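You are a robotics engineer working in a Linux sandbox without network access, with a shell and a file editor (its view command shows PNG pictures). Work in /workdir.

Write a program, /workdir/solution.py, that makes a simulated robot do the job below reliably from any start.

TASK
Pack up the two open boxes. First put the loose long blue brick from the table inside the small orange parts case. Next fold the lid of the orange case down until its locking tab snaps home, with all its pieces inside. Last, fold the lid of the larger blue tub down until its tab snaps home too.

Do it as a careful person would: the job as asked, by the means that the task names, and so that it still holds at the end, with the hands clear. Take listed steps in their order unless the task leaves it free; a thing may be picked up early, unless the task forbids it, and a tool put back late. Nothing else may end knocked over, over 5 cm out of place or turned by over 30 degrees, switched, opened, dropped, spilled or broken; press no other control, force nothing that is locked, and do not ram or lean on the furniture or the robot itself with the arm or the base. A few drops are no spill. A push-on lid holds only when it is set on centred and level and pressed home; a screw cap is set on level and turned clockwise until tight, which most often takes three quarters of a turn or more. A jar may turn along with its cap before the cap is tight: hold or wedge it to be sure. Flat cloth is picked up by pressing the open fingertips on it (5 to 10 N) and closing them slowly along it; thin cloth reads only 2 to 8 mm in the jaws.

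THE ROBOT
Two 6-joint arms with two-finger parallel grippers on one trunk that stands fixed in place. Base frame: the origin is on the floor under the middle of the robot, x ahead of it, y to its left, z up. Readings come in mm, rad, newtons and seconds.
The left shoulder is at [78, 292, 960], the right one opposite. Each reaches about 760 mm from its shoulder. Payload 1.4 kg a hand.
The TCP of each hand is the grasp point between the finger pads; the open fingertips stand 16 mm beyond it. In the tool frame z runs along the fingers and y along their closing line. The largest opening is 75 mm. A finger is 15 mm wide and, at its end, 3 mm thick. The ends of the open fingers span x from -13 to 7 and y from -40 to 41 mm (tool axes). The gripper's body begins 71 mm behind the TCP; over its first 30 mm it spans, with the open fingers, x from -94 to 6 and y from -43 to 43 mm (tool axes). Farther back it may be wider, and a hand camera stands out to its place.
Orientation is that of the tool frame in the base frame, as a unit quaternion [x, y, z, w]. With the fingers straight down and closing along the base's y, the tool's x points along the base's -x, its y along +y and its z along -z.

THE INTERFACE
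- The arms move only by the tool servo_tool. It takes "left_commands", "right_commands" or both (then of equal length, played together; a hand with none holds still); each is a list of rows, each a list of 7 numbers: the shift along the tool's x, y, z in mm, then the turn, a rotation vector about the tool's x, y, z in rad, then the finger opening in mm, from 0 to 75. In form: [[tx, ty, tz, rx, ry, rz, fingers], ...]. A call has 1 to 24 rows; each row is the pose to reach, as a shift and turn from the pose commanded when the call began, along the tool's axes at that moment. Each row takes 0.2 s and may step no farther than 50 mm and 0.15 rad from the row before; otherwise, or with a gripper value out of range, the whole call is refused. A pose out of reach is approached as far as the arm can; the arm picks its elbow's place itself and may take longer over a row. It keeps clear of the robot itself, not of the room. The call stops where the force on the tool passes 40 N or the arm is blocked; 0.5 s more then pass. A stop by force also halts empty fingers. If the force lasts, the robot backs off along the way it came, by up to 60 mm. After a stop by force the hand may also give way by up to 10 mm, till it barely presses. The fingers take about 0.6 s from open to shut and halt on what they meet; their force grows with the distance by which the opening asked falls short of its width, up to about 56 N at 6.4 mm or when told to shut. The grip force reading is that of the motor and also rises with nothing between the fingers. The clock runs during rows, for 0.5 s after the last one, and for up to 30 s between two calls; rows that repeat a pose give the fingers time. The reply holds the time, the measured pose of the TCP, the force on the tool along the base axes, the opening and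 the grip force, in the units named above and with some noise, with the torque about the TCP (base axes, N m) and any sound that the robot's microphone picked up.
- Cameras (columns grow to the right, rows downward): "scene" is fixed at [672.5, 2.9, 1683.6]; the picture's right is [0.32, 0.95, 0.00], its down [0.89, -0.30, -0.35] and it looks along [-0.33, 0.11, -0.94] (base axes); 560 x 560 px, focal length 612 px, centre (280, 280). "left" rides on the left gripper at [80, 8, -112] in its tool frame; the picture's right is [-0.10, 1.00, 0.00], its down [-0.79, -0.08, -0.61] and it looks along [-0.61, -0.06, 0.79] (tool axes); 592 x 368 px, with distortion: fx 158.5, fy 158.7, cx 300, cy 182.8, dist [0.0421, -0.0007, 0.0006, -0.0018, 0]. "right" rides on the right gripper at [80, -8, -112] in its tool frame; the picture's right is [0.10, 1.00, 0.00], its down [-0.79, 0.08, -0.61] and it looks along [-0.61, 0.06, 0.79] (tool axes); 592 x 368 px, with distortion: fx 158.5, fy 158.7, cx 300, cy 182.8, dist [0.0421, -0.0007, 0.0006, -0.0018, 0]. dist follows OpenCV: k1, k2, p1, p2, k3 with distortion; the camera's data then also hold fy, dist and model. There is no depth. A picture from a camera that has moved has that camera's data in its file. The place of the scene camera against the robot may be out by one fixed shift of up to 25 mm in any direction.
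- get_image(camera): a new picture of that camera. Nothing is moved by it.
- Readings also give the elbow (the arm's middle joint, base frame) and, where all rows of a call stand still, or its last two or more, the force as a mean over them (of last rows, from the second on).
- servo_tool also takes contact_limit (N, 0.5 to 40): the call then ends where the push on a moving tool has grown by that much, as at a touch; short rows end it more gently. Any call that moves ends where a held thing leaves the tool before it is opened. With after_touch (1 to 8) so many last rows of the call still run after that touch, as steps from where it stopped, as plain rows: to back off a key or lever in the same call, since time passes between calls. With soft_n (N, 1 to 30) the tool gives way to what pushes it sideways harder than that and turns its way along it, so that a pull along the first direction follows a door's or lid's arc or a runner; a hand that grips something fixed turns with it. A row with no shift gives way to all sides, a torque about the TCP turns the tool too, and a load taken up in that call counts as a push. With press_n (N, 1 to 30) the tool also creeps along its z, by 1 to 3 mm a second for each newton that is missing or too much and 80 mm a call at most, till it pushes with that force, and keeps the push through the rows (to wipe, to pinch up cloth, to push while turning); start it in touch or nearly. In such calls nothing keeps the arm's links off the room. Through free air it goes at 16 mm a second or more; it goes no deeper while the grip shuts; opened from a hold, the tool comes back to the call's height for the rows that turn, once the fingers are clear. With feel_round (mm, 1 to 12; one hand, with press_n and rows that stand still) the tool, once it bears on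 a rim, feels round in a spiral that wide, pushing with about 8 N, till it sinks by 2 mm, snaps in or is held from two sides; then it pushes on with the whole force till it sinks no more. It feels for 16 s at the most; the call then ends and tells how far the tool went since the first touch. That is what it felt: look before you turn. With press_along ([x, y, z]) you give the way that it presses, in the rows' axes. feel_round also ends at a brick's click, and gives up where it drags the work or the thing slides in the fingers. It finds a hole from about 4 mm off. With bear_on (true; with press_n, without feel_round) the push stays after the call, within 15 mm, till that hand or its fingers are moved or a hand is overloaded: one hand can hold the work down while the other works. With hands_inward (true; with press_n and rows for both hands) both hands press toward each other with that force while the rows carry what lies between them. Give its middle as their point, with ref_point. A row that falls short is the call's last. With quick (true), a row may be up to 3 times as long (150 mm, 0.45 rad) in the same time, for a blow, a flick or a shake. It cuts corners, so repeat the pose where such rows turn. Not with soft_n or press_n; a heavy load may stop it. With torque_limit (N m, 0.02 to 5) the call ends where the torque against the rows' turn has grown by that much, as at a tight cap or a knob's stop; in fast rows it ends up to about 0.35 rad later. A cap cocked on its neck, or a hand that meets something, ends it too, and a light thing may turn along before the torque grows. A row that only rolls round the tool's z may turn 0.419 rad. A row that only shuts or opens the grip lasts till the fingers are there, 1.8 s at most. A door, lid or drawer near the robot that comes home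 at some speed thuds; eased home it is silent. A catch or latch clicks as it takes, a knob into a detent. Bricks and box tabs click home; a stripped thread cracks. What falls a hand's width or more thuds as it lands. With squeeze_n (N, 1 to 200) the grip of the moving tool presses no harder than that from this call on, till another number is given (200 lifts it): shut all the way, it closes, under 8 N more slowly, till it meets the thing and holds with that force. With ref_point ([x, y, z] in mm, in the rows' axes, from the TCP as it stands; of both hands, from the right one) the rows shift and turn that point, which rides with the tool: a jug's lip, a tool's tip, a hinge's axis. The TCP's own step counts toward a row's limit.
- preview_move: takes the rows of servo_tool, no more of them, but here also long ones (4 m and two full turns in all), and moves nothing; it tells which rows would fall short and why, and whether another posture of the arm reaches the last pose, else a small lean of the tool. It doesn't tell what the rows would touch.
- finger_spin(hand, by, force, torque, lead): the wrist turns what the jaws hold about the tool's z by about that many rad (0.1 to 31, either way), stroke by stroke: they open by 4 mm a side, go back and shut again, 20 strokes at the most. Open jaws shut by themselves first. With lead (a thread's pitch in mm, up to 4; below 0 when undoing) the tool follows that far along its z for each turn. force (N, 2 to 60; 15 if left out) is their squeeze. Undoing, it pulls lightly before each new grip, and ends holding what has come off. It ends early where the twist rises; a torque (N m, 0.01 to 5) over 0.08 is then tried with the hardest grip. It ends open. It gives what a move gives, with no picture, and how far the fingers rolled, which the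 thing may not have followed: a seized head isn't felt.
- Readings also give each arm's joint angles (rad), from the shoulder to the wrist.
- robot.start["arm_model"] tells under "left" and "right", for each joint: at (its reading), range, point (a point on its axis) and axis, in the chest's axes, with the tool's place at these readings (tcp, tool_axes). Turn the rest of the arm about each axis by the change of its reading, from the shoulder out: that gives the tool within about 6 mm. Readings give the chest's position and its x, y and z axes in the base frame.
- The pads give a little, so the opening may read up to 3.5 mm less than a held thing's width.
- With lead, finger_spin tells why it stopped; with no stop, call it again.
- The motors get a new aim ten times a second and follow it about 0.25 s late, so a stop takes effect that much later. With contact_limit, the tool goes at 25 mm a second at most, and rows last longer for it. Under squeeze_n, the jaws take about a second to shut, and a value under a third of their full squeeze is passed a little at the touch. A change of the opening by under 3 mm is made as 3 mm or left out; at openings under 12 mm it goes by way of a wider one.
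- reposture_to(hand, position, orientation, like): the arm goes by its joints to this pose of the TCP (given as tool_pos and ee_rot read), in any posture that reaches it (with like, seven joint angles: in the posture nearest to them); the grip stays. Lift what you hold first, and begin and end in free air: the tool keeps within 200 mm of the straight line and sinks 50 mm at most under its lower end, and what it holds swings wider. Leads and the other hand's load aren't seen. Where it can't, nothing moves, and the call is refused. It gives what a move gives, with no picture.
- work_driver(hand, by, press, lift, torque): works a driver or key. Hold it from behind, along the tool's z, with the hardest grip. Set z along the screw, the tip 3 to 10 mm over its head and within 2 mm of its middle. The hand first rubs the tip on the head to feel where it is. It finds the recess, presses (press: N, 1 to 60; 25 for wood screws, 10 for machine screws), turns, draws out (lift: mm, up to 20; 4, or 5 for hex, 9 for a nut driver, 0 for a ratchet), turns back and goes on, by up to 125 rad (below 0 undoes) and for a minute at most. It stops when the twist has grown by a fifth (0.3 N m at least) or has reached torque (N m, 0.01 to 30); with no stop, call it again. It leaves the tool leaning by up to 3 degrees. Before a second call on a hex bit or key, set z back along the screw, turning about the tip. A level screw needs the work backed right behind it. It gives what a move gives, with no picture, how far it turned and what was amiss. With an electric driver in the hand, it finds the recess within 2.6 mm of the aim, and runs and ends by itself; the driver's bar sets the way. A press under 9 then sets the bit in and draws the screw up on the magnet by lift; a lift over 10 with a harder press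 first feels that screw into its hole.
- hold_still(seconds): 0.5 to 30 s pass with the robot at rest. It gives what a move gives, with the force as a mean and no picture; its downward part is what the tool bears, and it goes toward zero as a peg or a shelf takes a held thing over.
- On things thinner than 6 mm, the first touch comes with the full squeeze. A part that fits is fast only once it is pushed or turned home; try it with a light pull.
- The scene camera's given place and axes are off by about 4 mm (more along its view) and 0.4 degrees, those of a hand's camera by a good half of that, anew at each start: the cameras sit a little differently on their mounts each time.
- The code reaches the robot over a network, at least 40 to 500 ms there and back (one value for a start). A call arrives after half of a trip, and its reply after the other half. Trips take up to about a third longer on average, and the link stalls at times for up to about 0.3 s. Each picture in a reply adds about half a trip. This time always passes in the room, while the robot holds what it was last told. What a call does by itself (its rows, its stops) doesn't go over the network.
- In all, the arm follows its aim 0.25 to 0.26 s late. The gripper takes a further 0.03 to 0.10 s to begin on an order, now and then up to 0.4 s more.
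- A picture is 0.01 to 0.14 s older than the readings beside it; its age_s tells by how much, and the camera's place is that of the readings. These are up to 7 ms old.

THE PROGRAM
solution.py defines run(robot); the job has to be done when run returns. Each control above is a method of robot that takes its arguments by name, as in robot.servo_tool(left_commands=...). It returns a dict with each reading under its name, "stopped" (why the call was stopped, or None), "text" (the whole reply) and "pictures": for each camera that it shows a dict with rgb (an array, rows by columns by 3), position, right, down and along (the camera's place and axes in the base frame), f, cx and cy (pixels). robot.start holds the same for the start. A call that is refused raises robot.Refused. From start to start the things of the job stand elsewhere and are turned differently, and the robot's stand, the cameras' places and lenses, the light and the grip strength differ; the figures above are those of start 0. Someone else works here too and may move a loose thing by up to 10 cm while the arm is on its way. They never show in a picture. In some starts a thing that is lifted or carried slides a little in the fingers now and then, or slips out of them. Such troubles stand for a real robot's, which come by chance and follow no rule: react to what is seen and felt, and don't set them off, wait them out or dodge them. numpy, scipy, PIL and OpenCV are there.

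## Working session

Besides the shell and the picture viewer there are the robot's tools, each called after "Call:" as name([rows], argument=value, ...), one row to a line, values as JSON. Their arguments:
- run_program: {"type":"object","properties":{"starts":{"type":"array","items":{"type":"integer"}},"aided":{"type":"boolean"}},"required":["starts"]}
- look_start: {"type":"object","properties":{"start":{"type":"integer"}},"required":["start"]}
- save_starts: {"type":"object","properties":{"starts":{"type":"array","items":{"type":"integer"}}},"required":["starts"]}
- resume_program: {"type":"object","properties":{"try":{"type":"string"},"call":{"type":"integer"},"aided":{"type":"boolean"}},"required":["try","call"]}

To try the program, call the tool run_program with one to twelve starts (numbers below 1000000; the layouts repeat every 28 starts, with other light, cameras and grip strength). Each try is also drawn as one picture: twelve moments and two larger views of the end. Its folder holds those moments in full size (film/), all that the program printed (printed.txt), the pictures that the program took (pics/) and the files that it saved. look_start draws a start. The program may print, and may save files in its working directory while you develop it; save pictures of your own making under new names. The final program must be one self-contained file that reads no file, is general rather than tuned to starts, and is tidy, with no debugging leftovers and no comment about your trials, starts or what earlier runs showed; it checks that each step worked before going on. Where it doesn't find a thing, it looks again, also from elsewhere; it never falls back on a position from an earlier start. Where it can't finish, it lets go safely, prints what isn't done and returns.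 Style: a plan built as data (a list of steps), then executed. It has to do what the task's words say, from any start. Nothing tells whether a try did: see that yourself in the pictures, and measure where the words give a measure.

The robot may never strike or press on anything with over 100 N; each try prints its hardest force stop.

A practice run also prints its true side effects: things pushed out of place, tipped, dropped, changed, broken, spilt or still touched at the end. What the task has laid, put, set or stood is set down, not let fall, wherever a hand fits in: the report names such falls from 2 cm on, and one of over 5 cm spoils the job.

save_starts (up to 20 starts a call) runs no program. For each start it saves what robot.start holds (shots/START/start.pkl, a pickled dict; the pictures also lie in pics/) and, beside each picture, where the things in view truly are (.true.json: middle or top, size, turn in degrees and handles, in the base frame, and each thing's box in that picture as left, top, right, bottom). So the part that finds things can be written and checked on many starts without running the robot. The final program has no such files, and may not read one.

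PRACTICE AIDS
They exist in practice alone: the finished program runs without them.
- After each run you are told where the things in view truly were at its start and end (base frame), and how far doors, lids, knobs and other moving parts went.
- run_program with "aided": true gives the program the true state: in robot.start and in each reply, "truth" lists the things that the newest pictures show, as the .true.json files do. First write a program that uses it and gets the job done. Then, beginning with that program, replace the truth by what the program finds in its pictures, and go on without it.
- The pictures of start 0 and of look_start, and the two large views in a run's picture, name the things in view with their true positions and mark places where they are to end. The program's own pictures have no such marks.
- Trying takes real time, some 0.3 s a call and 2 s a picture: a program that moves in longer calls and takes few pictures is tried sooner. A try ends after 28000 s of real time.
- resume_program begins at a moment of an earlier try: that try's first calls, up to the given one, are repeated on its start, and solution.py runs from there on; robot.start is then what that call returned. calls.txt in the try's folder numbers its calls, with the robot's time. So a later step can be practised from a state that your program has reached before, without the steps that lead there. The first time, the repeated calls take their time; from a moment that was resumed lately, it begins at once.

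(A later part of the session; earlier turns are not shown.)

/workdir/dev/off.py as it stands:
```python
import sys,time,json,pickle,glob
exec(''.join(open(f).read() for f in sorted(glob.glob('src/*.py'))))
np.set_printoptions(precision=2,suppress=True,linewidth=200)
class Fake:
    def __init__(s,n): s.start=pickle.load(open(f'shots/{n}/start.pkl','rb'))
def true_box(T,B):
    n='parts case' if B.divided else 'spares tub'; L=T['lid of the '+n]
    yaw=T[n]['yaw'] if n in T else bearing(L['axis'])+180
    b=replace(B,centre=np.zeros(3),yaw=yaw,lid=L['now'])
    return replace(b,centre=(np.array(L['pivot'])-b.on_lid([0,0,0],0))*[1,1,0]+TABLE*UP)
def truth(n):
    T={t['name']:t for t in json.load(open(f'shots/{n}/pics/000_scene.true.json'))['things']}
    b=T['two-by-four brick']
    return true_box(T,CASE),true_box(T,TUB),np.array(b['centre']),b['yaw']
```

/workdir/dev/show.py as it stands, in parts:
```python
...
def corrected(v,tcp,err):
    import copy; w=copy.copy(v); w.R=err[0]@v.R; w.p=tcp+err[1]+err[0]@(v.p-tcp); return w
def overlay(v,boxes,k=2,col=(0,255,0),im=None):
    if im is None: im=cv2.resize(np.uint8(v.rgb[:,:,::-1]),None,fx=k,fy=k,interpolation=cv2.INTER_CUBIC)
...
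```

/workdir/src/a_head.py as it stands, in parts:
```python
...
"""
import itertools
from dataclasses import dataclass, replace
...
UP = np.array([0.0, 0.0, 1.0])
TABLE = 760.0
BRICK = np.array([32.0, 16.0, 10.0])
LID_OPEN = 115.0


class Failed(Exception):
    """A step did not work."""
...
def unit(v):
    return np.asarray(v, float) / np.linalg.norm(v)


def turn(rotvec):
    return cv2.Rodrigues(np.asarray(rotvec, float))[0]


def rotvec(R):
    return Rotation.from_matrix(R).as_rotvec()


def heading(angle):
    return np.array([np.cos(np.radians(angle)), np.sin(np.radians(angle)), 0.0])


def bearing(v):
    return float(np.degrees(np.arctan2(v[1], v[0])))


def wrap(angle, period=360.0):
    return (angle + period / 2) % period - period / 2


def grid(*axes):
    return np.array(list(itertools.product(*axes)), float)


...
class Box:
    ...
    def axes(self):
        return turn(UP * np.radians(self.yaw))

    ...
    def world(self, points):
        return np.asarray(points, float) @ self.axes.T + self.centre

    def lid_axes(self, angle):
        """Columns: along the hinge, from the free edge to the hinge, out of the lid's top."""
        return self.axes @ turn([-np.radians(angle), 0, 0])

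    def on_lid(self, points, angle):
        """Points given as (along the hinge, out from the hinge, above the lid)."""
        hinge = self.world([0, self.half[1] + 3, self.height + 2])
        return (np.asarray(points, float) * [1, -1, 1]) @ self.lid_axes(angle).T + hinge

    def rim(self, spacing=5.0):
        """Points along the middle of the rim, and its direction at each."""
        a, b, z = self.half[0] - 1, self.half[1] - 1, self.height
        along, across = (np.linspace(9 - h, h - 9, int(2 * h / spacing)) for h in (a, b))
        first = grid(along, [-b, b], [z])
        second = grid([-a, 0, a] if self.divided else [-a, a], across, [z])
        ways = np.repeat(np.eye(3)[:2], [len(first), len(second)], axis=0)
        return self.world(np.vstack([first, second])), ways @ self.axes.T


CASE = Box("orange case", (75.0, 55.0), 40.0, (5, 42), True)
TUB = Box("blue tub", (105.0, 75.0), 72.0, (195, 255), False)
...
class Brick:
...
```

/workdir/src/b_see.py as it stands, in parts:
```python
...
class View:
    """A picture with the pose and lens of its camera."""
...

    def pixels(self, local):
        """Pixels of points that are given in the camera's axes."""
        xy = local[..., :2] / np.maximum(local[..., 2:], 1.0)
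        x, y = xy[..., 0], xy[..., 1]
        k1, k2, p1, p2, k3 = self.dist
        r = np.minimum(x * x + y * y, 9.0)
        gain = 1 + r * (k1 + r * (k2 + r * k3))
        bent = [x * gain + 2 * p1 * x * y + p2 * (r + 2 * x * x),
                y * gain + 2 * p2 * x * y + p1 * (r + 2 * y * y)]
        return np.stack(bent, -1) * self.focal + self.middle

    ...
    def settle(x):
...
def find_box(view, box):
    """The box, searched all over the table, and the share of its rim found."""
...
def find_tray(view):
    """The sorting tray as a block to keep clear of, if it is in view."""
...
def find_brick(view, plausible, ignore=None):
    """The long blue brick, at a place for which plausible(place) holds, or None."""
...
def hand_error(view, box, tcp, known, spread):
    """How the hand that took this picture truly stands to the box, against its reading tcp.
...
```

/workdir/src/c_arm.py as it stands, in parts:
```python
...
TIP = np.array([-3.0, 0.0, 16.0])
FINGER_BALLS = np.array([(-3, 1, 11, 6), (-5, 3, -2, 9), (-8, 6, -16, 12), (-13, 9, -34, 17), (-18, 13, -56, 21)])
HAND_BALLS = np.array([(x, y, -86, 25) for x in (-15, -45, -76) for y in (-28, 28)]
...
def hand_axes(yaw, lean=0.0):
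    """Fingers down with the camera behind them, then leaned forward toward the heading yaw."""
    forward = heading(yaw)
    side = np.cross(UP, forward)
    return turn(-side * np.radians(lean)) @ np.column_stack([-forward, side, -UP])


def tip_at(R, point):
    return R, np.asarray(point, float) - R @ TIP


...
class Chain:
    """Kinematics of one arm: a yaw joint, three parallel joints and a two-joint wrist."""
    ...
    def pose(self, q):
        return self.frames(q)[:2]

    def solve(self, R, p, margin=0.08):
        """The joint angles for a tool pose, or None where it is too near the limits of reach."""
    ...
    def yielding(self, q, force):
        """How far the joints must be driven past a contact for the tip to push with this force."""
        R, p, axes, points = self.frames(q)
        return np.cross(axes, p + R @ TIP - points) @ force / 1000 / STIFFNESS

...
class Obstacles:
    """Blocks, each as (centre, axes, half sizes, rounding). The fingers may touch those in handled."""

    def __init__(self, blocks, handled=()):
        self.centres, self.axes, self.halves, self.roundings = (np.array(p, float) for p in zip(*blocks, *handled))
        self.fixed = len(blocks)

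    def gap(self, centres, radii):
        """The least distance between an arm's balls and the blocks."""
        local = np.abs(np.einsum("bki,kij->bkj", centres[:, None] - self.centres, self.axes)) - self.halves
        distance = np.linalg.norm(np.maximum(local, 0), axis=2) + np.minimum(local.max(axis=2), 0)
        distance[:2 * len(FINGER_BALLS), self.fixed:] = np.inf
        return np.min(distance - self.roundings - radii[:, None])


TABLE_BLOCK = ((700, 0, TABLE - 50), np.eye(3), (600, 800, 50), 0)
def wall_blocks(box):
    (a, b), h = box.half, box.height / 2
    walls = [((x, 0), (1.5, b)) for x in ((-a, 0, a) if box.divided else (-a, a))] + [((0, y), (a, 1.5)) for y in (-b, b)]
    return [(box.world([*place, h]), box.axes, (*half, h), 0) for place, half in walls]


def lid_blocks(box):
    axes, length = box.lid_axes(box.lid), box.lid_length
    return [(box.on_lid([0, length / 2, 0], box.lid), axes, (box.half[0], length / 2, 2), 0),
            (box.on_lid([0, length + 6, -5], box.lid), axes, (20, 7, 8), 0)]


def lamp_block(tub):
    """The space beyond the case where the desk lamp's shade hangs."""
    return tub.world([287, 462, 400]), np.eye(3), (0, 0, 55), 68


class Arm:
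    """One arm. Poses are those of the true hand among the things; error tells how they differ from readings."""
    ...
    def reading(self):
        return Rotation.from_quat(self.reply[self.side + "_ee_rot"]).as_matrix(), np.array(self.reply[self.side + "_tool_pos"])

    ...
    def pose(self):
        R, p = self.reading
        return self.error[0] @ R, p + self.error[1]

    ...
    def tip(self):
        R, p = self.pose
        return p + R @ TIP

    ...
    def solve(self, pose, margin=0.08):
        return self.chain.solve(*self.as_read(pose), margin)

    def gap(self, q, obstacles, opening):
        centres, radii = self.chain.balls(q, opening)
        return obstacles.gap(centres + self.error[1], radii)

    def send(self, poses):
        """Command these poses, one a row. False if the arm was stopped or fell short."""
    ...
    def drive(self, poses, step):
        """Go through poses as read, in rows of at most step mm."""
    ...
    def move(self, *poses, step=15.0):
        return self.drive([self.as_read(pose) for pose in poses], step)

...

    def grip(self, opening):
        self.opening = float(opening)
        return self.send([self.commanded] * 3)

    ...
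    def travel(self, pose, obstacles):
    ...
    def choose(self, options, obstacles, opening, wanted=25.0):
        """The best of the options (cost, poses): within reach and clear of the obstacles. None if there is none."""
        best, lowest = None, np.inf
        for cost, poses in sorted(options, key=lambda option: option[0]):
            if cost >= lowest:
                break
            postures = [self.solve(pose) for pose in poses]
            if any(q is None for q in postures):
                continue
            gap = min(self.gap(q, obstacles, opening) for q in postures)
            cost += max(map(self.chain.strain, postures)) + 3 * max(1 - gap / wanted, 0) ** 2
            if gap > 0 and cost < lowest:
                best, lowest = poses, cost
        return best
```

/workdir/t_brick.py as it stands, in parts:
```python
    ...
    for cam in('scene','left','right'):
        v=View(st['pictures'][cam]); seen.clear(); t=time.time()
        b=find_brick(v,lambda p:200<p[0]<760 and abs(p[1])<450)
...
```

```bash
cd /workdir; cat > src/d_steps.py <<'E'


# ---------------------------------------------------------------- the job

class Job:
    """What is known of the table, and the actions of the plan."""

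    def __init__(self, robot):
        self.robot = robot
        self.arms = {side: Arm(robot, side) for side in ("left", "right")}
        self.boxes = {}
        self.fixtures = [TABLE_BLOCK]
        self.brick = None

    def look(self, camera):
        return View(self.robot.get_image(camera=camera)["pictures"][camera])

    def obstacles(self, handled=(), without_lid=None):
        blocks = list(self.fixtures)
        for name, box in self.boxes.items():
            blocks += wall_blocks(box) + ([] if name == without_lid else lid_blocks(box))
        return Obstacles(blocks, handled)

    def park(self, arm):
        out = 1 if arm.side == "left" else -1
        arm.travel((hand_axes(30 * out), np.array([250.0, 420.0 * out, 1000.0])), self.obstacles())

    def clear_hands(self):
        for arm in self.arms.values():
            self.park(arm)

    def survey(self):
        self.clear_hands()
        view = self.look("scene")
        found = {name: find_box(view, box) for name, box in (("case", CASE), ("tub", TUB))}
        for name, (box, share) in found.items():
            if share < 0.6:
                raise Failed(f"the {box.name} is not to be seen")
            self.boxes[name] = replace(box, centre=box.centre * [1, 1, 0] + TABLE * UP)
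        self.fixtures = [TABLE_BLOCK, lamp_block(self.boxes["tub"]), *find_tray(view)]
        self.brick = find_brick(view, self.on_table)

    def on_table(self, place):
        return 150 < place[0] < 760 and abs(place[1]) < 500 and not any(b.holds(place) for b in self.boxes.values())

    def align(self, arm, name, spread=(0.04, 10.0)):
        """Tie the hand to a box by a picture from where it stands."""
        view = self.look(arm.side)
        error, share = hand_error(view, self.boxes[name], arm.reading[1], arm.error, spread)
        if share < 0.7:
            raise Failed(f"the {arm.side} hand does not see the {self.boxes[name].name} where it was")
        arm.error = error
        return view

    def face(self, arm, name):
        """Bring the hand's camera before a box and tie the hand to it."""
        box = self.boxes[name]
        middle = box.centre + box.height * UP
        best = 45.0 if arm.side == "right" else -10.0
        options = []
        for yaw, lean, far in grid(best + np.arange(-45, 46, 15), [20, 30, 40, 50], [1.0, 1.15, 1.3]):
            R = hand_axes(yaw, lean)
            camera = middle - far * (70 + 1.9 * box.half[0]) * hand_axes(yaw, lean + 12)[:, 2]
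            options.append((abs(yaw - best) / 60 + abs(lean - 30) / 40 + far, [(R, camera - R @ CAMERA)]))
        poses = arm.choose(options, self.obstacles(), arm.opening, 35.0)
        arm.travel(poses[0], self.obstacles())
        arm.rest()
        return self.align(arm, name)

    # ---- the brick

    def grasp_poses(self, arm, brick):
        """The poses above and round the brick, and the width to be gripped."""
        options = []
        for quarter, lean in grid(range(4), range(0, 36, 5)):
            R = hand_axes(brick.yaw + 90 * quarter, lean)
            low = tip_at(R, brick.centre * [1, 1, 0] + TABLE * UP)
            options.append((0.8 * (quarter % 2) + lean / 60, [(R, low[1] + 40 * UP), low]))
        blocks = self.obstacles().only_hand_over(TABLE_BLOCK)
        poses = arm.choose(options, blocks, 50.0, 15.0)
        across = abs(poses[0][0][:, 1] @ heading(brick.yaw)) < 0.5
        return poses, brick.size[1 if across else 0]

    def brick_near(self, arm, place, within):
        view = self.look(arm.side).corrected(arm.reading[1], arm.error)
        return find_brick(view, lambda p: self.on_table(p) and np.linalg.norm(p - place) < within)

    def pick_brick(self, arm):
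        brick = self.brick
        for _ in range(4):
            (above, low), width = self.grasp_poses(arm, brick)
            arm.opening = width + 34
            arm.travel(above, self.obstacles())
            arm.settle()
            aimed, brick = brick, self.brick_near(arm, brick.centre, 140)
            if brick is None:
                raise Failed("the brick is not where it was")
            if np.linalg.norm(brick.centre - aimed.centre) < 12 and abs(wrap(brick.yaw - aimed.yaw, 180)) < 10:
                break
        R = turn(UP * np.radians(wrap(brick.yaw - aimed.yaw, 90))) @ low[0]
        for _ in range(3):
            spot = brick.centre * [1, 1, 0] + TABLE * UP
            arm.move(tip_at(R, spot + 22 * UP))
            arm.settle()
            arm.touch_down(TABLE)
            brick = self.brick_near(arm, brick.centre, 40)
            if brick is None:
                raise Failed("the brick is not between the fingers")
            miss = (brick.centre - arm.tip) * [1, 1, 0]
            if abs(miss @ R[:, 1]) < 9 and np.linalg.norm(np.cross(miss, R[:, 1])) < 5:
                break
            arm.shift(22 * UP)
        arm.grip(0)
        arm.shift(50 * UP)
        if not width - 5 < arm.width < width + 3:
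            raise Failed("the fingers do not hold the brick")

    def place_brick(self, arm):
        case = self.boxes["case"]
        floor = case.world([case.half[0] / 2, 0, FLOOR])
        options = []
        for yaw, lean in grid(wrap(case.yaw - 45, 180) + 45 + np.arange(-30, 31, 10), range(5, 36, 5)):
            R = hand_axes(yaw, lean)
            options.append((abs(wrap(yaw - case.yaw, 180)) / 60 + abs(lean - 18) / 40,
                            [tip_at(R, floor + (case.height + 25) * UP), tip_at(R, floor + 20 * UP), tip_at(R, floor + UP)]))
        above, inside, _ = arm.choose(options, self.obstacles().only_hand_over(TABLE_BLOCK), arm.width + 10, 15.0)
        arm.travel(above, self.obstacles())
        arm.settle()
        self.align(arm, "case", (0.025, 6.0))
        arm.move(above)
        arm.settle()
        arm.move(inside, step=10)
        arm.settle()
        arm.touch_down(floor[2])
        arm.grip(arm.width + 12)
        arm.move(above, step=10)

    def pack_brick(self):
        arm = self.arms["right"]
        if self.brick is None:
            raise Failed("the brick is not to be seen")
        self.face(arm, "case")
        self.pick_brick(arm)
        self.place_brick(arm)
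        self.face(arm, "case")

    # ---- the lids

    def fold_lid(self, name, side):
        """Pinch the lid by its near side edge and turn it about its hinge."""
        arm, box = self.arms[side], self.boxes[name]
        self.face(arm, name)
        options = []
        for slant, last in grid(range(0, 40, 6), range(30, 71, 5)):
            arc = [pinch_pose(box, angle, slant) for angle in np.linspace(box.lid - 2, last, 9)]
            options.append((last / 40, [backed(arc[0], 55), *arc, backed(arc[-1], 55)]))
        before, *arc, after = arm.choose(options, self.obstacles(without_lid=name), 30.0, 20.0)
        arm.opening = 60.0
        arm.travel(before, self.obstacles())
        arm.settle()
        self.look(side)
        arm.move(arc[0], step=12)
        arm.settle()
        self.look(side)
        arm.grip(0)
        self.look(side)
        for k in range(0, 9, 2):
            arm.move(*arc[max(k - 1, 0):k + 1], step=8)
            self.look("scene")
        self.look(side)
        arm.grip(30)
        arm.move(after, step=12)
        self.look(side)
        self.boxes[name] = replace(box, lid=box.lid_angle(arc[-1][1]))
        self.park(arm)
        self.look("scene")

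    def snap_lid(self, name, side):
        """Lay the lid down with the shut fingertips and press it home at its tab."""
        arm, box = self.arms[side], self.boxes[name]
        arm.grip(0)
        try:
            self.face(arm, name)
        except Failed as f:
            print(f)
        radius = box.lid_length - 16
        angles = np.linspace(box.lid + 4, 4, 8)
        track = [box.on_lid([0, radius, 30], angles[0])] + [box.on_lid([0, radius, 2], a) for a in angles]
        radial = bearing(track[-1] - arm.chain.points[0])
        options = []
        for yaw, lean in grid(radial + np.arange(-60, 61, 15), range(0, 41, 5)):
            R = hand_axes(yaw, lean)
            against = max(R[:, 2] @ box.axes[:, 1], 0) * np.sin(np.radians(box.lid))
            options.append((lean / 40 + abs(yaw - radial) / 200 + 3 * against, [tip_at(R, p) for p in track]))
        blocks = self.obstacles(without_lid=name).only_hand_over(*wall_blocks(box))
        before, *arc = arm.choose(options, blocks, 0.0)
        arm.travel(before, self.obstacles())
        arm.settle()
        self.look(side)
        arm.move(*arc, step=8)
        self.look(side)
        self.boxes[name] = replace(box, lid=0.0)
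        arm.heard = ""
        for _ in arm.press(range(6, 46, 4)):
            self.look("scene")
            if "click" in arm.heard:
                break
        self.look(side)
        arm.unpress()
        arm.shift(50 * UP)
        self.look(side)
        self.park(arm)
        self.look("scene")


def backed(pose, distance):
    return pose[0], pose[1] - distance * pose[0][:, 2]


def pinch_pose(box, angle, slant):
    """The hand on the lid's side edge that is nearer to the robot, slanted toward the hinge."""
    along, to_hinge, _ = box.lid_axes(angle).T
    end = -np.sign(along[0])
    z = -end * along * np.cos(np.radians(slant)) + to_hinge * np.sin(np.radians(slant))
    x = unit(to_hinge - z * (z @ to_hinge))
    return np.column_stack([x, np.cross(z, x), z]), box.on_lid([end * (box.half[0] - 10), box.lid_length - 24, 0], angle)


PLAN = [
    ("find the things", Job.survey, ()),
    ("put the blue brick into the orange case", Job.pack_brick, ()),
    ("fold the case's lid", Job.fold_lid, ("case", "right")),
    ("snap the case shut", Job.snap_lid, ("case", "right")),
    ("fold the tub's lid", Job.fold_lid, ("tub", "right")),
    ("snap the tub shut", Job.snap_lid, ("tub", "left")),
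    ("take the hands away", Job.clear_hands, ()),
]


def run(robot):
    job = Job(robot)
    for words, action, arguments in PLAN:
        print("STEP", words)
        action(job, *arguments)
E
python - <<'E'
s=open('/workdir/src/a_head.py').read()
s=s.replace('''LID_OPEN = 115.0
''','''FLOOR = 4.0
LID_OPEN = 115.0
''')
s=s.replace('''    def lid_axes(self, angle):''','''    def holds(self, point, margin=0.0):
        return np.all(np.abs((point - self.centre) @ self.axes)[:2] < np.array(self.half) + margin)

    def lid_angle(self, point):
        """The angle at which the lid passes through a point."""
        _, y, z = (point - self.on_lid([0, 0, 0], 0)) @ self.axes
        return float(np.degrees(np.arctan2(z, -y)))

    def lid_axes(self, angle):''')
s=s.replace('''        second = grid([-a, 0, a] if self.divided else [-a, a], across, [z])
''','''        second = np.vstack([grid([-a, a], across, [z])] + self.divided * [grid([0], across, [z - 3])])
''')
open('/workdir/src/a_head.py','w').write(s)
s=open('/workdir/src/b_see.py').read()
s=s.replace('''    def pixels(self, local):''','''    def corrected(self, tcp, error):
        """The same picture with the camera's pose turned about the tcp and shifted by a hand's error."""
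        view = copy.copy(self)
        view.R, view.p = error[0] @ self.R, tcp + error[1] + error[0] @ (self.p - tcp)
        return view

    def pixels(self, local):''')
open('/workdir/src/b_see.py','w').write(s)
s=open('/workdir/src/a_head.py').read().replace('import itertools','import copy\nimport itertools')
open('/workdir/src/a_head.py','w').write(s)
s=open('/workdir/src/c_arm.py').read()
s=s.replace('''FINGER_BALLS =''','''CAMERA = np.array([80.0, 0.0, -112.0])
FINGER_BALLS =''',1)
s=s.replace('''    def __init__(self, blocks, handled=()):
        self.centres, self.axes, self.halves, self.roundings = (np.array(p, float) for p in zip(*blocks, *handled))
        self.fixed = len(blocks)
''','''    def __init__(self, blocks, handled=()):
        self.centres, self.axes, self.halves, self.roundings = (np.array(p, float) for p in zip(*blocks))
        self.handled = np.array([any(np.allclose(block[0], other[0]) for other in handled) for block in blocks])
''')
s=s.replace("distance[:2 * len(FINGER_BALLS), self.fixed:] = np.inf","distance[:2 * len(FINGER_BALLS), self.handled] = np.inf")
s=s.replace('''    def grip(self, opening):''','''    def shift(self, by, step=12.0):
        R, p = self.pose
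        return self.move((R, p + by), step=step)

    def rest(self):
        return self.send([self.commanded])

    def touch_down(self, level):
        """Lower the fingertips onto what lies at about this height, and learn the hand's height from it."""
        R, p = self.goal
        for depth in (2, 10, 17, 24):
            before = self.tip[2]
            self.drive([(R, p + UP * (level - depth - (p + self.error[1] + self.error[0] @ R @ TIP)[2]))], 6.0)
            if depth > 2 and before - self.tip[2] < 2:
                self.error = self.error[0], self.error[1] + UP * (level - self.tip[2])
                return
        raise Failed(f"the {self.side} hand feels nothing under it")

    def press(self, forces):
        """Push straight down with each of these forces in turn."""
        self.pressing = [self.reading]
        start, (R0, p0) = self.joints, self.reading
        Rs, ps = self.chain.pose(start)
        for force in forces:
            R, p = self.chain.pose(start + self.chain.yielding(start, -force * UP))
            self.pressing.append((R @ Rs.T @ R0, p - ps + p0))
            self.lead = (np.eye(3), np.zeros(3))
            if not self.drive([self.pressing[-1]], 8.0):
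                self.pressing = [self.reading]
                return
            yield force

    def unpress(self):
        self.drive(self.pressing[::-1], 20.0)

    def grip(self, opening):''')
s=s.replace('''                best, lowest = poses, cost
        return best''','''                best, lowest = poses, cost
        if best is None:
            raise Failed(f"the {self.side} arm finds no pose to work from")
        return best''').replace(" None if there is none.","")
open('/workdir/src/c_arm.py','w').write(s)
s=open('/workdir/src/d_steps.py').read()
s=s.replace("self.obstacles().only_hand_over(TABLE_BLOCK)","self.obstacles([TABLE_BLOCK])").replace("self.obstacles(without_lid=name).only_hand_over(*wall_blocks(box))","self.obstacles(wall_blocks(box), name)")
open('/workdir/src/d_steps.py','w').write(s)
E
cat > dev/z_debug.py <<'E'


import pickle, inspect, traceback, time
np.set_printoptions(precision=1, suppress=True, linewidth=220)
_LOG = []
def _where():
    return '>'.join(f.function for f in inspect.stack(0)[::-1] if f.function not in ('run','_run','<module>','_where','servo_tool','get_image','send','drive','look','_inner') and 'solution' in f.filename)[-60:]
def _truth(r):
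    t = r.get('truth')
    if not t: return ''
    T = {x['name']: x for x in (t if isinstance(t, list) else t['things'])}
    o = ''
    for n in ('parts case', 'spares tub'):
        if n in T: o += f" {n[-4:]}={T[n]['centre']},{T[n]['yaw']},{T[n]['tilt']}"
        if 'lid of the ' + n in T: o += f" lid={T['lid of the ' + n]['now']}"
    for x in (t if isinstance(t, list) else t['things']):
        if x['name'] == 'two-by-four brick': o += f" brick={x['centre']},{x['yaw']},{x['tilt']}"
    return o.replace('.0','')
class _Proxy:
    def __init__(s, robot): s.r = robot; s.start = robot.start; s.Refused = robot.Refused; s.n = 0; s.job = None; s.last = robot.start
    def servo_tool(s, **kw):
        r = s.last = s.r.servo_tool(**kw); s.n += 1
        side = 'left' if 'left_commands' in kw else 'right'
        rows = kw[side + '_commands']; arm = s.job.arms[side]
        R0, p0 = arm.commanded; cp = p0 + R0 @ rows[-1][:3]; cR = R0 @ turn(rows[-1][3:6])
        R = Rotation.from_quat(r[side + '_ee_rot']).as_matrix(); p = np.array(r[side + '_tool_pos'])
        ex = [l for l in r['text'].split('\n') if l and not l.startswith(('left_', 'right_', 'time_s', 'chest', 'left joints', 'right joints'))]
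        print(f"{s.n:3d} t={r['time_s']} {side[0]} {_where()} n={len(rows)} tip={p + arm.error[1] + arm.error[0] @ R @ TIP} lag={p - cp} {np.degrees(rotvec(R @ cR.T))} F={r[side + '_force']} op={r[side + '_opening']}/{r[side + '_gripper_force']}", *ex)
        _LOG.append(('move', s.n, side, (cR, cp), {k: v for k, v in r.items() if k != 'pictures'}))
        return r
    def get_image(s, camera):
        r = s.r.get_image(camera=camera); s.n += 1
        print(f"{s.n:3d} PIC {camera} {_where()}{_truth(r)}")
        arm = s.job.arms.get(camera)
        _LOG.append(('pic', s.n, camera, dict(where=_where(), boxes={k: dict(v.__dict__) for k, v in s.job.boxes.items()}, error=arm and arm.error, reading=arm and arm.reading, joints=arm and arm.joints, width=arm and arm.width, pic={k: v for k, v in r['pictures'][camera].items() if k != 'rgb'}), r.get('truth')))
        return r
def _spy(name, show):
    f = globals()[name]
    def _inner(*a, **k):
        r = f(*a, **k); print('      ', name, show(r)); return r
    globals()[name] = _inner
_spy('hand_error', lambda r: f"{np.degrees(rotvec(r[0][0]))} {r[0][1]} share={r[1]:.2f}")
_spy('find_box', lambda r: f"{r[0].centre} {r[0].yaw:.1f} share={r[1]:.2f}")
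_spy('find_brick', lambda r: r and f"{r.centre} {r.yaw:.0f} {r.size}")
_init = Job.__init__
def _job_init(self, robot):
    robot.job = self; _init(self, robot)
Job.__init__ = _job_init
_run = run
def run(robot):
    print('START', _truth(robot.start))
    try:
        _run(_Proxy(robot))
    except Exception:
        traceback.print_exc(file=__import__('sys').stdout)
    finally:
        pickle.dump(_LOG, open('log.pkl', 'wb'))
E
cat > mk.sh <<'E'
#!/bin/sh
cd /workdir
if [ "$1" = final ]; then cat src/*.py > solution.py; else cat src/*.py dev/z_debug.py > solution.py; fi
python -m py_compile solution.py && wc -l solution.py
E
chmod +x mk.sh; ./mk.sh
cat > dev/dry.py <<'E'
# kinematic dry run of the plan on true positions: no pictures, ideal arms
exec(open('dev/off.py').read())
class Dry(Fake):
    class Refused(Exception): pass
    def __init__(s,n):
        Fake.__init__(s,n); s.r={k:v for k,v in s.start.items() if k!='pictures'}; s.rows=0; s.width=16
        s.ch={k:Chain(s.start['arm_model'][k],np.array(s.start['chest position'])) for k in('left','right')}
    def servo_tool(s,**kw):
        side='left' if 'left_commands' in kw else 'right'; rows=np.array(kw[side+'_commands']); assert len(rows)<=24
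        R0=Rotation.from_quat(s.r[side+'_ee_rot']).as_matrix(); p0=np.array(s.r[side+'_tool_pos']); r=s.r=dict(s.r); prev=np.zeros(7); s.rows+=len(rows)+3
        r['text']='click'; r['stopped']=None
        for row in rows:
            assert np.linalg.norm(row[:3]-prev[:3])<=50 and np.linalg.norm(rotvec(turn(prev[3:6]).T@turn(row[3:6])))<=0.15 and 0<=row[6]<=75; prev=row
            R,p=R0@turn(row[3:6]),p0+R0@row[:3]; q=s.ch[side].solve(R,p,0.0)
            if q is None: r['text']='out of reach'; print('   OUT OF REACH',side,p); break
            r[side+'_ee_rot']=Rotation.from_matrix(R).as_quat(); r[side+'_tool_pos']=p; r[side+'_joint angles']=np.insert(q,2,0); r[side+'_opening']=max(row[6],s.width)
        return r
def dry(n,brick=None,quiet=False):
    rb=Dry(n); job=Job(rb); case,tub,c,yaw=truth(n); job.boxes=dict(case=case,tub=tub); job.brick=brick or Brick(c,yaw%180,BRICK)
    job.fixtures=[TABLE_BLOCK,lamp_block(tub),*find_tray(View(rb.start['pictures']['scene']))]
    job.look=lambda c:None; job.align=lambda *a:None; job.brick_near=lambda *a:job.brick
    out=[]
    def touch(self,level): R,p=self.pose; self.move((R,p+UP*(level-self.tip[2])))
    Arm.touch_down=touch
    def choose(self,options,obstacles,opening,*a):
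        P=_choose(self,options,obstacles,opening,*a); R=P[0][0]; Q=[self.solve(p) for p in P]
        out.append(f"{sys._getframe(1).f_code.co_name[:5]}({bearing(np.cross(R[:,1],UP)):.0f},{np.degrees(np.arccos(-R[2,2])):.0f} g{min(self.gap(q,obstacles,opening) for q in Q):.0f} s{max(map(self.chain.strain,Q)):.1f})")
        if sys._getframe(1).f_code.co_name=='grasp_poses': rb.width=16 if abs(R[:,1]@heading(job.brick.yaw))<.5 else 32
        return P
    Arm.choose=choose; t=time.time()
    try:
        job.clear_hands()
        for words,action,args in PLAN[1:]:
            action(job,*args)
            if action==Job.fold_lid: out.append(f"lid{job.boxes[args[0]].lid:.0f}")
    except Failed as f: out.append('FAILED '+str(f))
    print(n,f'{rb.rows*.2:.0f}s cpu{time.time()-t:.0f}',*[o for i,o in enumerate(out) if not(o.startswith('face') and o in out[:i])])
_choose=Arm.choose
if __name__=='__main__':
    for n in map(int,sys.argv[1:]) if len(sys.argv)>1 else range(28): dry(n)
E
python dev/dry.py
```

```text
1044 solution.py
0 149s cpu3 face(45,50 g38 s0.0) grasp(141,0 g55 s0.0) place(48,30 g7 s0.0) face(15,30 g37 s0.0) fold_(48,57 g24 s0.5) lid30 snap_(0,30 g25 s0.0) face(45,50 g136 s0.0) fold_(45,90 g40 s0.0) lid30 face(-10,30 g48 s0.0) snap_(5,15 g84 s0.0)
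1 148s cpu2 face(30,30 g34 s0.0) grasp(1,15 g77 s0.1) place(53,20 g15 s0.0) fold_(53,68 g63 s0.1) lid60 face(45,30 g26 s0.0) snap_(18,40 g20 s0.0) face(45,50 g118 s0.1) fold_(45,90 g40 s0.0) lid30 face(-10,30 g48 s0.0) snap_(30,25 g84 s0.0)
2 138s cpu2 face(30,30 g37 s0.0) grasp(35,35 g13 s0.0) place(55,20 g15 s0.0) fold_(55,63 g35 s0.1) lid65 face(45,30 g27 s0.0) snap_(8,40 g24 s0.0) face(45,50 g136 s0.0) fold_(45,90 g40 s0.0) lid30 face(-10,30 g48 s0.0) snap_(5,15 g84 s0.0)
3 136s cpu2 face(45,40 g29 s0.0) grasp(35,0 g74 s0.0) place(45,15 g11 s0.0) fold_(45,57 g47 s0.1) lid65 face(30,30 g31 s0.0) snap_(-25,40 g24 s0.0) face(45,50 g136 s0.0) fold_(45,90 g40 s0.0) lid30 face(-10,30 g48 s0.0) snap_(5,15 g84 s0.0)
4 144s cpu2 face(45,40 g37 s0.0) grasp(37,15 g73 s0.0) place(56,20 g15 s0.0) fold_(56,84 g30 s0.2) lid50 face(45,30 g30 s0.0) snap_(17,35 g27 s0.0) face(45,50 g118 s0.1) fold_(45,90 g40 s0.0) lid30 face(-10,30 g48 s0.0) snap_(30,25 g84 s0.0)
5 142s cpu2 face(45,30 g30 s0.0) grasp(65,35 g38 s0.0) place(33,15 g11 s0.0) fold_(33,57 g73 s0.2) lid70 face(45,30 g27 s0.0) snap_(31,40 g28 s0.0) face(45,50 g118 s0.1) fold_(45,90 g40 s0.0) lid30 face(-10,30 g48 s0.0) snap_(30,25 g84 s0.0)
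6 143s cpu3 face(30,30 g33 s0.0) grasp(103,0 g77 s0.0) place(60,25 g11 s0.0) face(45,40 g47 s0.0) fold_(60,57 g64 s0.5) lid60 face(45,30 g34 s0.0) snap_(9,30 g25 s0.0) face(45,50 g118 s0.1) fold_(45,90 g40 s0.0) lid30 face(-10,30 g48 s0.0) snap_(30,25 g84 s0.0)
7 137s cpu2 face(45,40 g29 s0.0) grasp(53,5 g78 s0.0) place(45,15 g12 s0.0) fold_(45,57 g46 s0.1) lid65 face(30,30 g32 s0.0) snap_(-25,40 g24 s0.0) face(45,50 g136 s0.0) fold_(45,90 g40 s0.0) lid30 face(-10,30 g48 s0.0) snap_(5,15 g84 s0.0)
8 142s cpu2 face(30,40 g37 s0.0) grasp(81,20 g53 s0.0) place(45,25 g11 s0.0) fold_(45,63 g65 s0.1) lid60 face(30,30 g29 s0.0) snap_(-15,40 g24 s0.0) face(45,50 g118 s0.1) fold_(45,90 g40 s0.0) lid30 face(-10,30 g48 s0.0) snap_(30,25 g84 s0.0)
9 142s cpu2 face(30,40 g37 s0.0) grasp(28,30 g53 s0.0) place(45,25 g11 s0.0) fold_(45,63 g65 s0.1) lid60 face(30,30 g29 s0.0) snap_(-15,40 g23 s0.0) face(45,50 g118 s0.1) fold_(45,90 g40 s0.0) lid30 face(-10,30 g48 s0.0) snap_(30,25 g84 s0.0)
10 141s cpu2 face(45,50 g42 s0.0) grasp(55,15 g25 s0.0) place(45,25 g10 s0.0) face(45,50 g49 s0.0) fold_(45,84 g31 s0.1) lid55 face(45,40 g28 s0.0) snap_(-7,40 g23 s0.0) face(45,50 g105 s0.0) fold_(45,79 g42 s0.0) lid30 face(-10,30 g48 s0.0) snap_(7,25 g84 s0.0)
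11 146s cpu2 face(30,30 g31 s0.0) grasp(-35,0 g77 s0.2) place(44,20 g15 s0.0) fold_(44,57 g29 s0.0) lid65 face(30,30 g36 s0.0) snap_(-7,35 g21 s0.0) face(45,50 g136 s0.0) fold_(45,90 g40 s0.0) lid30 face(-10,30 g48 s0.0) snap_(5,15 g84 s0.0)
12 153s cpu2 face(45,30 g33 s0.0) grasp(-47,10 g15 s0.0) place(44,25 g11 s0.0) fold_(44,57 g24 s0.9) lid30 snap_(10,25 g22 s0.0) face(45,50 g118 s0.1) fold_(45,90 g40 s0.0) lid30 face(-10,30 g48 s0.0) snap_(30,25 g84 s0.0)
13 11s cpu0 face(45,40 g29 s0.0) FAILED the right arm finds no pose to work from
14 152s cpu3 face(45,40 g36 s0.0) grasp(-54,0 g43 s0.1) place(39,30 g7 s0.1) fold_(39,57 g24 s0.3) lid30 snap_(-5,30 g24 s0.0) face(45,50 g118 s0.1) fold_(45,90 g40 s0.0) lid30 face(-10,30 g48 s0.0) snap_(30,25 g84 s0.0)
15 24s cpu1 face(45,40 g31 s0.0) grasp(-13,35 g40 s0.1) FAILED the right arm finds no pose to work from
16 138s cpu3 face(45,40 g41 s0.0) grasp(29,30 g53 s0.0) place(45,15 g11 s0.0) face(45,40 g43 s0.0) fold_(45,57 g73 s0.1) lid70 face(45,30 g31 s0.0) snap_(5,40 g18 s0.0) face(45,50 g136 s0.0) fold_(45,90 g40 s0.0) lid30 face(-10,30 g48 s0.0) snap_(5,15 g84 s0.0)
17 12s cpu0 face(30,40 g36 s0.0) FAILED the right arm finds no pose to work from
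18 145s cpu3 face(30,30 g33 s0.0) grasp(118,0 g57 s0.0) place(56,25 g11 s0.0) face(30,30 g38 s0.0) fold_(56,57 g41 s0.9) lid40 face(45,30 g30 s0.0) snap_(1,25 g29 s0.0) face(45,50 g136 s0.0) fold_(45,90 g40 s0.0) lid30 face(-10,30 g48 s0.0) snap_(5,15 g84 s0.0)
19 147s cpu4 face(45,40 g29 s0.0) grasp(-3,35 g12 s0.0) place(41,30 g7 s0.1) fold_(41,57 g41 s0.5) lid40 snap_(-11,30 g29 s0.0) face(45,50 g105 s0.0) fold_(45,79 g42 s0.0) lid30 face(-10,30 g48 s0.0) snap_(7,25 g84 s0.0)
20 142s cpu2 face(45,50 g42 s0.0) grasp(48,25 g33 s0.0) place(45,25 g10 s0.0) face(45,50 g49 s0.0) fold_(45,84 g31 s0.1) lid55 face(45,40 g28 s0.0) snap_(-7,40 g23 s0.0) face(45,50 g105 s0.0) fold_(45,79 g42 s0.0) lid30 face(-10,30 g48 s0.0) snap_(7,25 g84 s0.0)
21 148s cpu3 face(30,30 g36 s0.0) grasp(-4,5 g66 s0.0) place(35,25 g11 s0.0) fold_(35,57 g24 s0.6) lid30 snap_(-6,25 g25 s0.0) face(45,50 g118 s0.1) fold_(45,90 g40 s0.0) lid30 face(-10,30 g48 s0.0) snap_(30,25 g84 s0.0)
22 142s cpu2 face(30,40 g37 s0.0) grasp(29,0 g77 s0.0) place(45,25 g11 s0.0) fold_(45,63 g65 s0.1) lid60 face(30,30 g29 s0.0) snap_(-15,40 g23 s0.0) face(45,50 g118 s0.1) fold_(45,90 g40 s0.0) lid30 face(-10,30 g48 s0.0) snap_(30,25 g84 s0.0)
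23 142s cpu2 face(30,40 g36 s0.0) grasp(74,5 g61 s0.0) place(45,25 g11 s0.0) fold_(45,63 g65 s0.1) lid60 face(30,30 g28 s0.0) snap_(-15,40 g23 s0.0) face(45,50 g118 s0.1) fold_(45,90 g40 s0.0) lid30 face(-10,30 g48 s0.0) snap_(30,25 g84 s0.0)
24 150s cpu2 face(45,50 g42 s0.0) grasp(-37,5 g21 s0.0) place(45,25 g10 s0.0) face(45,50 g49 s0.0) fold_(45,84 g31 s0.1) lid55 face(45,40 g28 s0.0) snap_(-7,40 g23 s0.0) face(45,50 g105 s0.0) fold_(45,79 g42 s0.0) lid30 face(-10,30 g48 s0.0) snap_(7,25 g84 s0.0)
25 142s cpu3 face(45,50 g42 s0.0) grasp(53,10 g34 s0.0) place(45,25 g10 s0.0) face(45,50 g49 s0.0) fold_(45,84 g31 s0.1) lid55 face(45,40 g28 s0.0) snap_(-7,40 g23 s0.0) face(45,50 g105 s0.0) fold_(45,79 g42 s0.0) lid30 face(-10,30 g48 s0.0) snap_(7,25 g84 s0.0)
26 141s cpu2 face(45,40 g32 s0.0) grasp(64,35 g40 s0.0) place(45,20 g15 s0.0) fold_(45,57 g44 s0.1) lid70 face(30,30 g35 s0.0) snap_(-35,40 g23 s0.0) face(45,50 g136 s0.0) fold_(45,90 g40 s0.0) lid30 face(-10,30 g48 s0.0) snap_(10,10 g84 s0.1)
27 143s cpu2 face(45,40 g38 s0.0) grasp(23,20 g62 s0.0) place(48,25 g11 s0.0) fold_(48,79 g39 s0.2) lid45 face(30,30 g44 s0.0) snap_(28,40 g25 s0.0) face(45,50 g118 s0.1) fold_(45,90 g40 s0.0) lid30 face(-10,30 g48 s0.0) snap_(11,30 g84 s0.0)
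```

Call:
run_program(starts=[4], aided=true)

```text
start 4: the program ran to its end; ended at 211 s after 156 calls; force stops 0; side effects: none; picture: runs/005_start4/film.png
truly, at the start (base frame, mm): two-by-four brick middle [445.0, 49.0, 766.0], turned -143.0 degrees; parts case middle [588.0, -172.0, 782.0], turned -124.0 degrees; lid of the parts case middle [655.0, -217.0, 857.0], turned to 115.0 degrees (shut 0.0, open 115.0); lid of the spares tub middle [666.0, 183.0, 907.0], turned to 115.0 degrees (shut 0.0, open 115.0); empty parts bag middle [491.0, -81.0, 762.0], its own corners [[410.0, -86.0, 761.0], [475.0, -161.0, 760.0], [572.0, -75.0, 763.0], [509.0, -3.0, 761.0]], 100% lying open; spares tub middle [588.0, 260.0, 798.0], turned -135.0 degrees; one-by-two brick middle [569.0, -132.0, 770.0], turned -99.0 degrees; two-by-two brick middle [586.0, -108.0, 770.0], turned -44.0 degrees; two-by-four plate middle [598.0, -132.0, 766.0], turned -119.0 degrees; two-by-two brick middle [622.0, -171.0, 770.0], turned -109.0 degrees; one-by-four brick middle [629.0, -147.0, 770.0], turned -32.0 degrees
truly, at the end (base frame, mm): two-by-four brick middle [571.0, -205.0, 770.0], turned -126.0 degrees; parts case middle [593.0, -176.0, 782.0], turned -125.0 degrees; lid of the parts case middle [589.0, -173.0, 802.0], turned to -0.0 degrees (shut 0.0, open 115.0); lid of the spares tub middle [589.0, 258.0, 834.0], turned to -0.0 degrees (shut 0.0, open 115.0); spares tub middle [592.0, 255.0, 798.0], turned -134.0 degrees
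truly, parts that move: lid of the parts case turns from 0 (shut) to 115 (open) degrees: 115 at the start, -0 to 115 on the way, -0 at the end; lid of the spares tub turns from 0 (shut) to 115 (open) degrees: 115 at the start, -0 to 115 on the way, -0 at the end
7.2 l snap_lid>move n=18 tip=[545.3 300.7 841. ] lag=[-0.4 -1.  -1.7] [0.4 0.3 0.2] F=[4.0, -0.9, 1.2] op=0.0/39.4
140 PIC left snap_lid case=[593, -176, 782],-125,0 lid=-0  tub=[592, 255, 798],-134,0 lid=2.6 brick=[571, -205, 770],-126,0 brick=[810, 67, 770],28,0
141 t=198.8 l snap_lid>press n=4 tip=[542.4 299.7 835.8] lag=[12.9  0.4 18.9] [ 0.3 -4.   0.1] F=[-4.7, 0.3, 3.3] op=0.0/39.7
142 PIC scene snap_lid case=[593, -176, 782],-125,0 lid=-0  tub=[592, 255, 798],-134,0 lid=2.3 brick=[571, -205, 770],-126,0 brick=[810, 67, 770],28,0
143 t=200.1 l snap_lid>press n=3 tip=[541.9 300.  834.2] lag=[23.8  1.6 32.5] [ 0.5 -6.8  0.5] F=[-1.0, -0.3, 7.4] op=0.0/39.9
144 PIC scene snap_lid case=[593, -176, 782],-125,0 lid=-0  tub=[592, 255, 798],-134,0 lid=2.1 brick=[571, -205, 770],-126,0 brick=[810, 67, 770],28,0
145 t=201.4 l snap_lid>press n=3 tip=[541.4 299.4 832.1] lag=[35.1  1.8 44.9] [ 0.7 -9.7  0.4] F=[-4.3, 0.0, 10.6] op=0.0/39.3
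146 PIC scene snap_lid case=[593, -176, 782],-125,0 lid=-0  tub=[592, 255, 798],-134,0 lid=1.7 brick=[571, -205, 770],-126,0 brick=[810, 67, 770],28,0
147 t=202.8 l snap_lid>press n=3 tip=[538.9 299.8 826.6] lag=[45.1  3.  53.4] [  0.9 -11.8   0.5] F=[-5.0, 0.9, 13.7] op=0.0/40.0 heard: click
148 PIC scene snap_lid case=[593, -176, 782],-125,0 lid=-0  tub=[592, 255, 798],-134,0 lid=-0 brick=[571, -205, 770],-126,0 brick=[810, 67, 770],28,0
149 PIC left snap_lid case=[593, -176, 782],-125,0 lid=-0  tub=[592, 255, 798],-134,0 lid=-0 brick=[571, -205, 770],-126,0 brick=[810, 67, 770],28,0
150 t=204.8 l snap_lid>unpress n=6 tip=[541.4 300.  832.7] lag=[-3.6 -0.6 -8.2] [-0.3  1.  -0.1] F=[-0.4, -0.2, -1.6] op=0.0/39.0
151 t=206.2 l snap_lid>shift>move n=4 tip=[539.5 299.2 874.5] lag=[-1.7 -0.8 -8. ] [ 0.1  1.  -0. ] F=[-0.9, 0.5, -2.0] op=0.0/39.5
152 PIC left snap_lid case=[593, -176, 782],-125,0 lid=-0  tub=[592, 255, 798],-134,0 lid=-0 brick=[571, -205, 770],-126,0 brick=[810, 67, 770],28,0
153 t=209.3 l snap_lid>park>travel n=12 tip=[253.5 422.5 984. ] lag=[ 1.   0.8 -0. ] [0.5 0.  0.1] F=[3.6, 1.9, 2.3] op=0.0/39.4
154 PIC scene snap_lid case=[593, -176, 782],-125,0 lid=-0  tub=[592, 255, 798],-134,0 lid=-0 brick=[571, -205, 770],-126,0
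STEP take the hands away
155 t=210.3 l clear_hands>park>travel n=1 tip=[253.4 422.5 984. ] lag=[ 0.9  0.8 -0. ] [0.5 0.  0.1] F=[3.2, 1.2, 1.8] op=0.0/39.2
156 t=211.1 r clear_hands>park>travel n=1 tip=[ 253.2 -422.   981.9] lag=[ 0.6 -0.5 -2.1] [-0.   0.4  0.2] F=[-0.4, -0.2, -0.2] op=29.7/0.1
```

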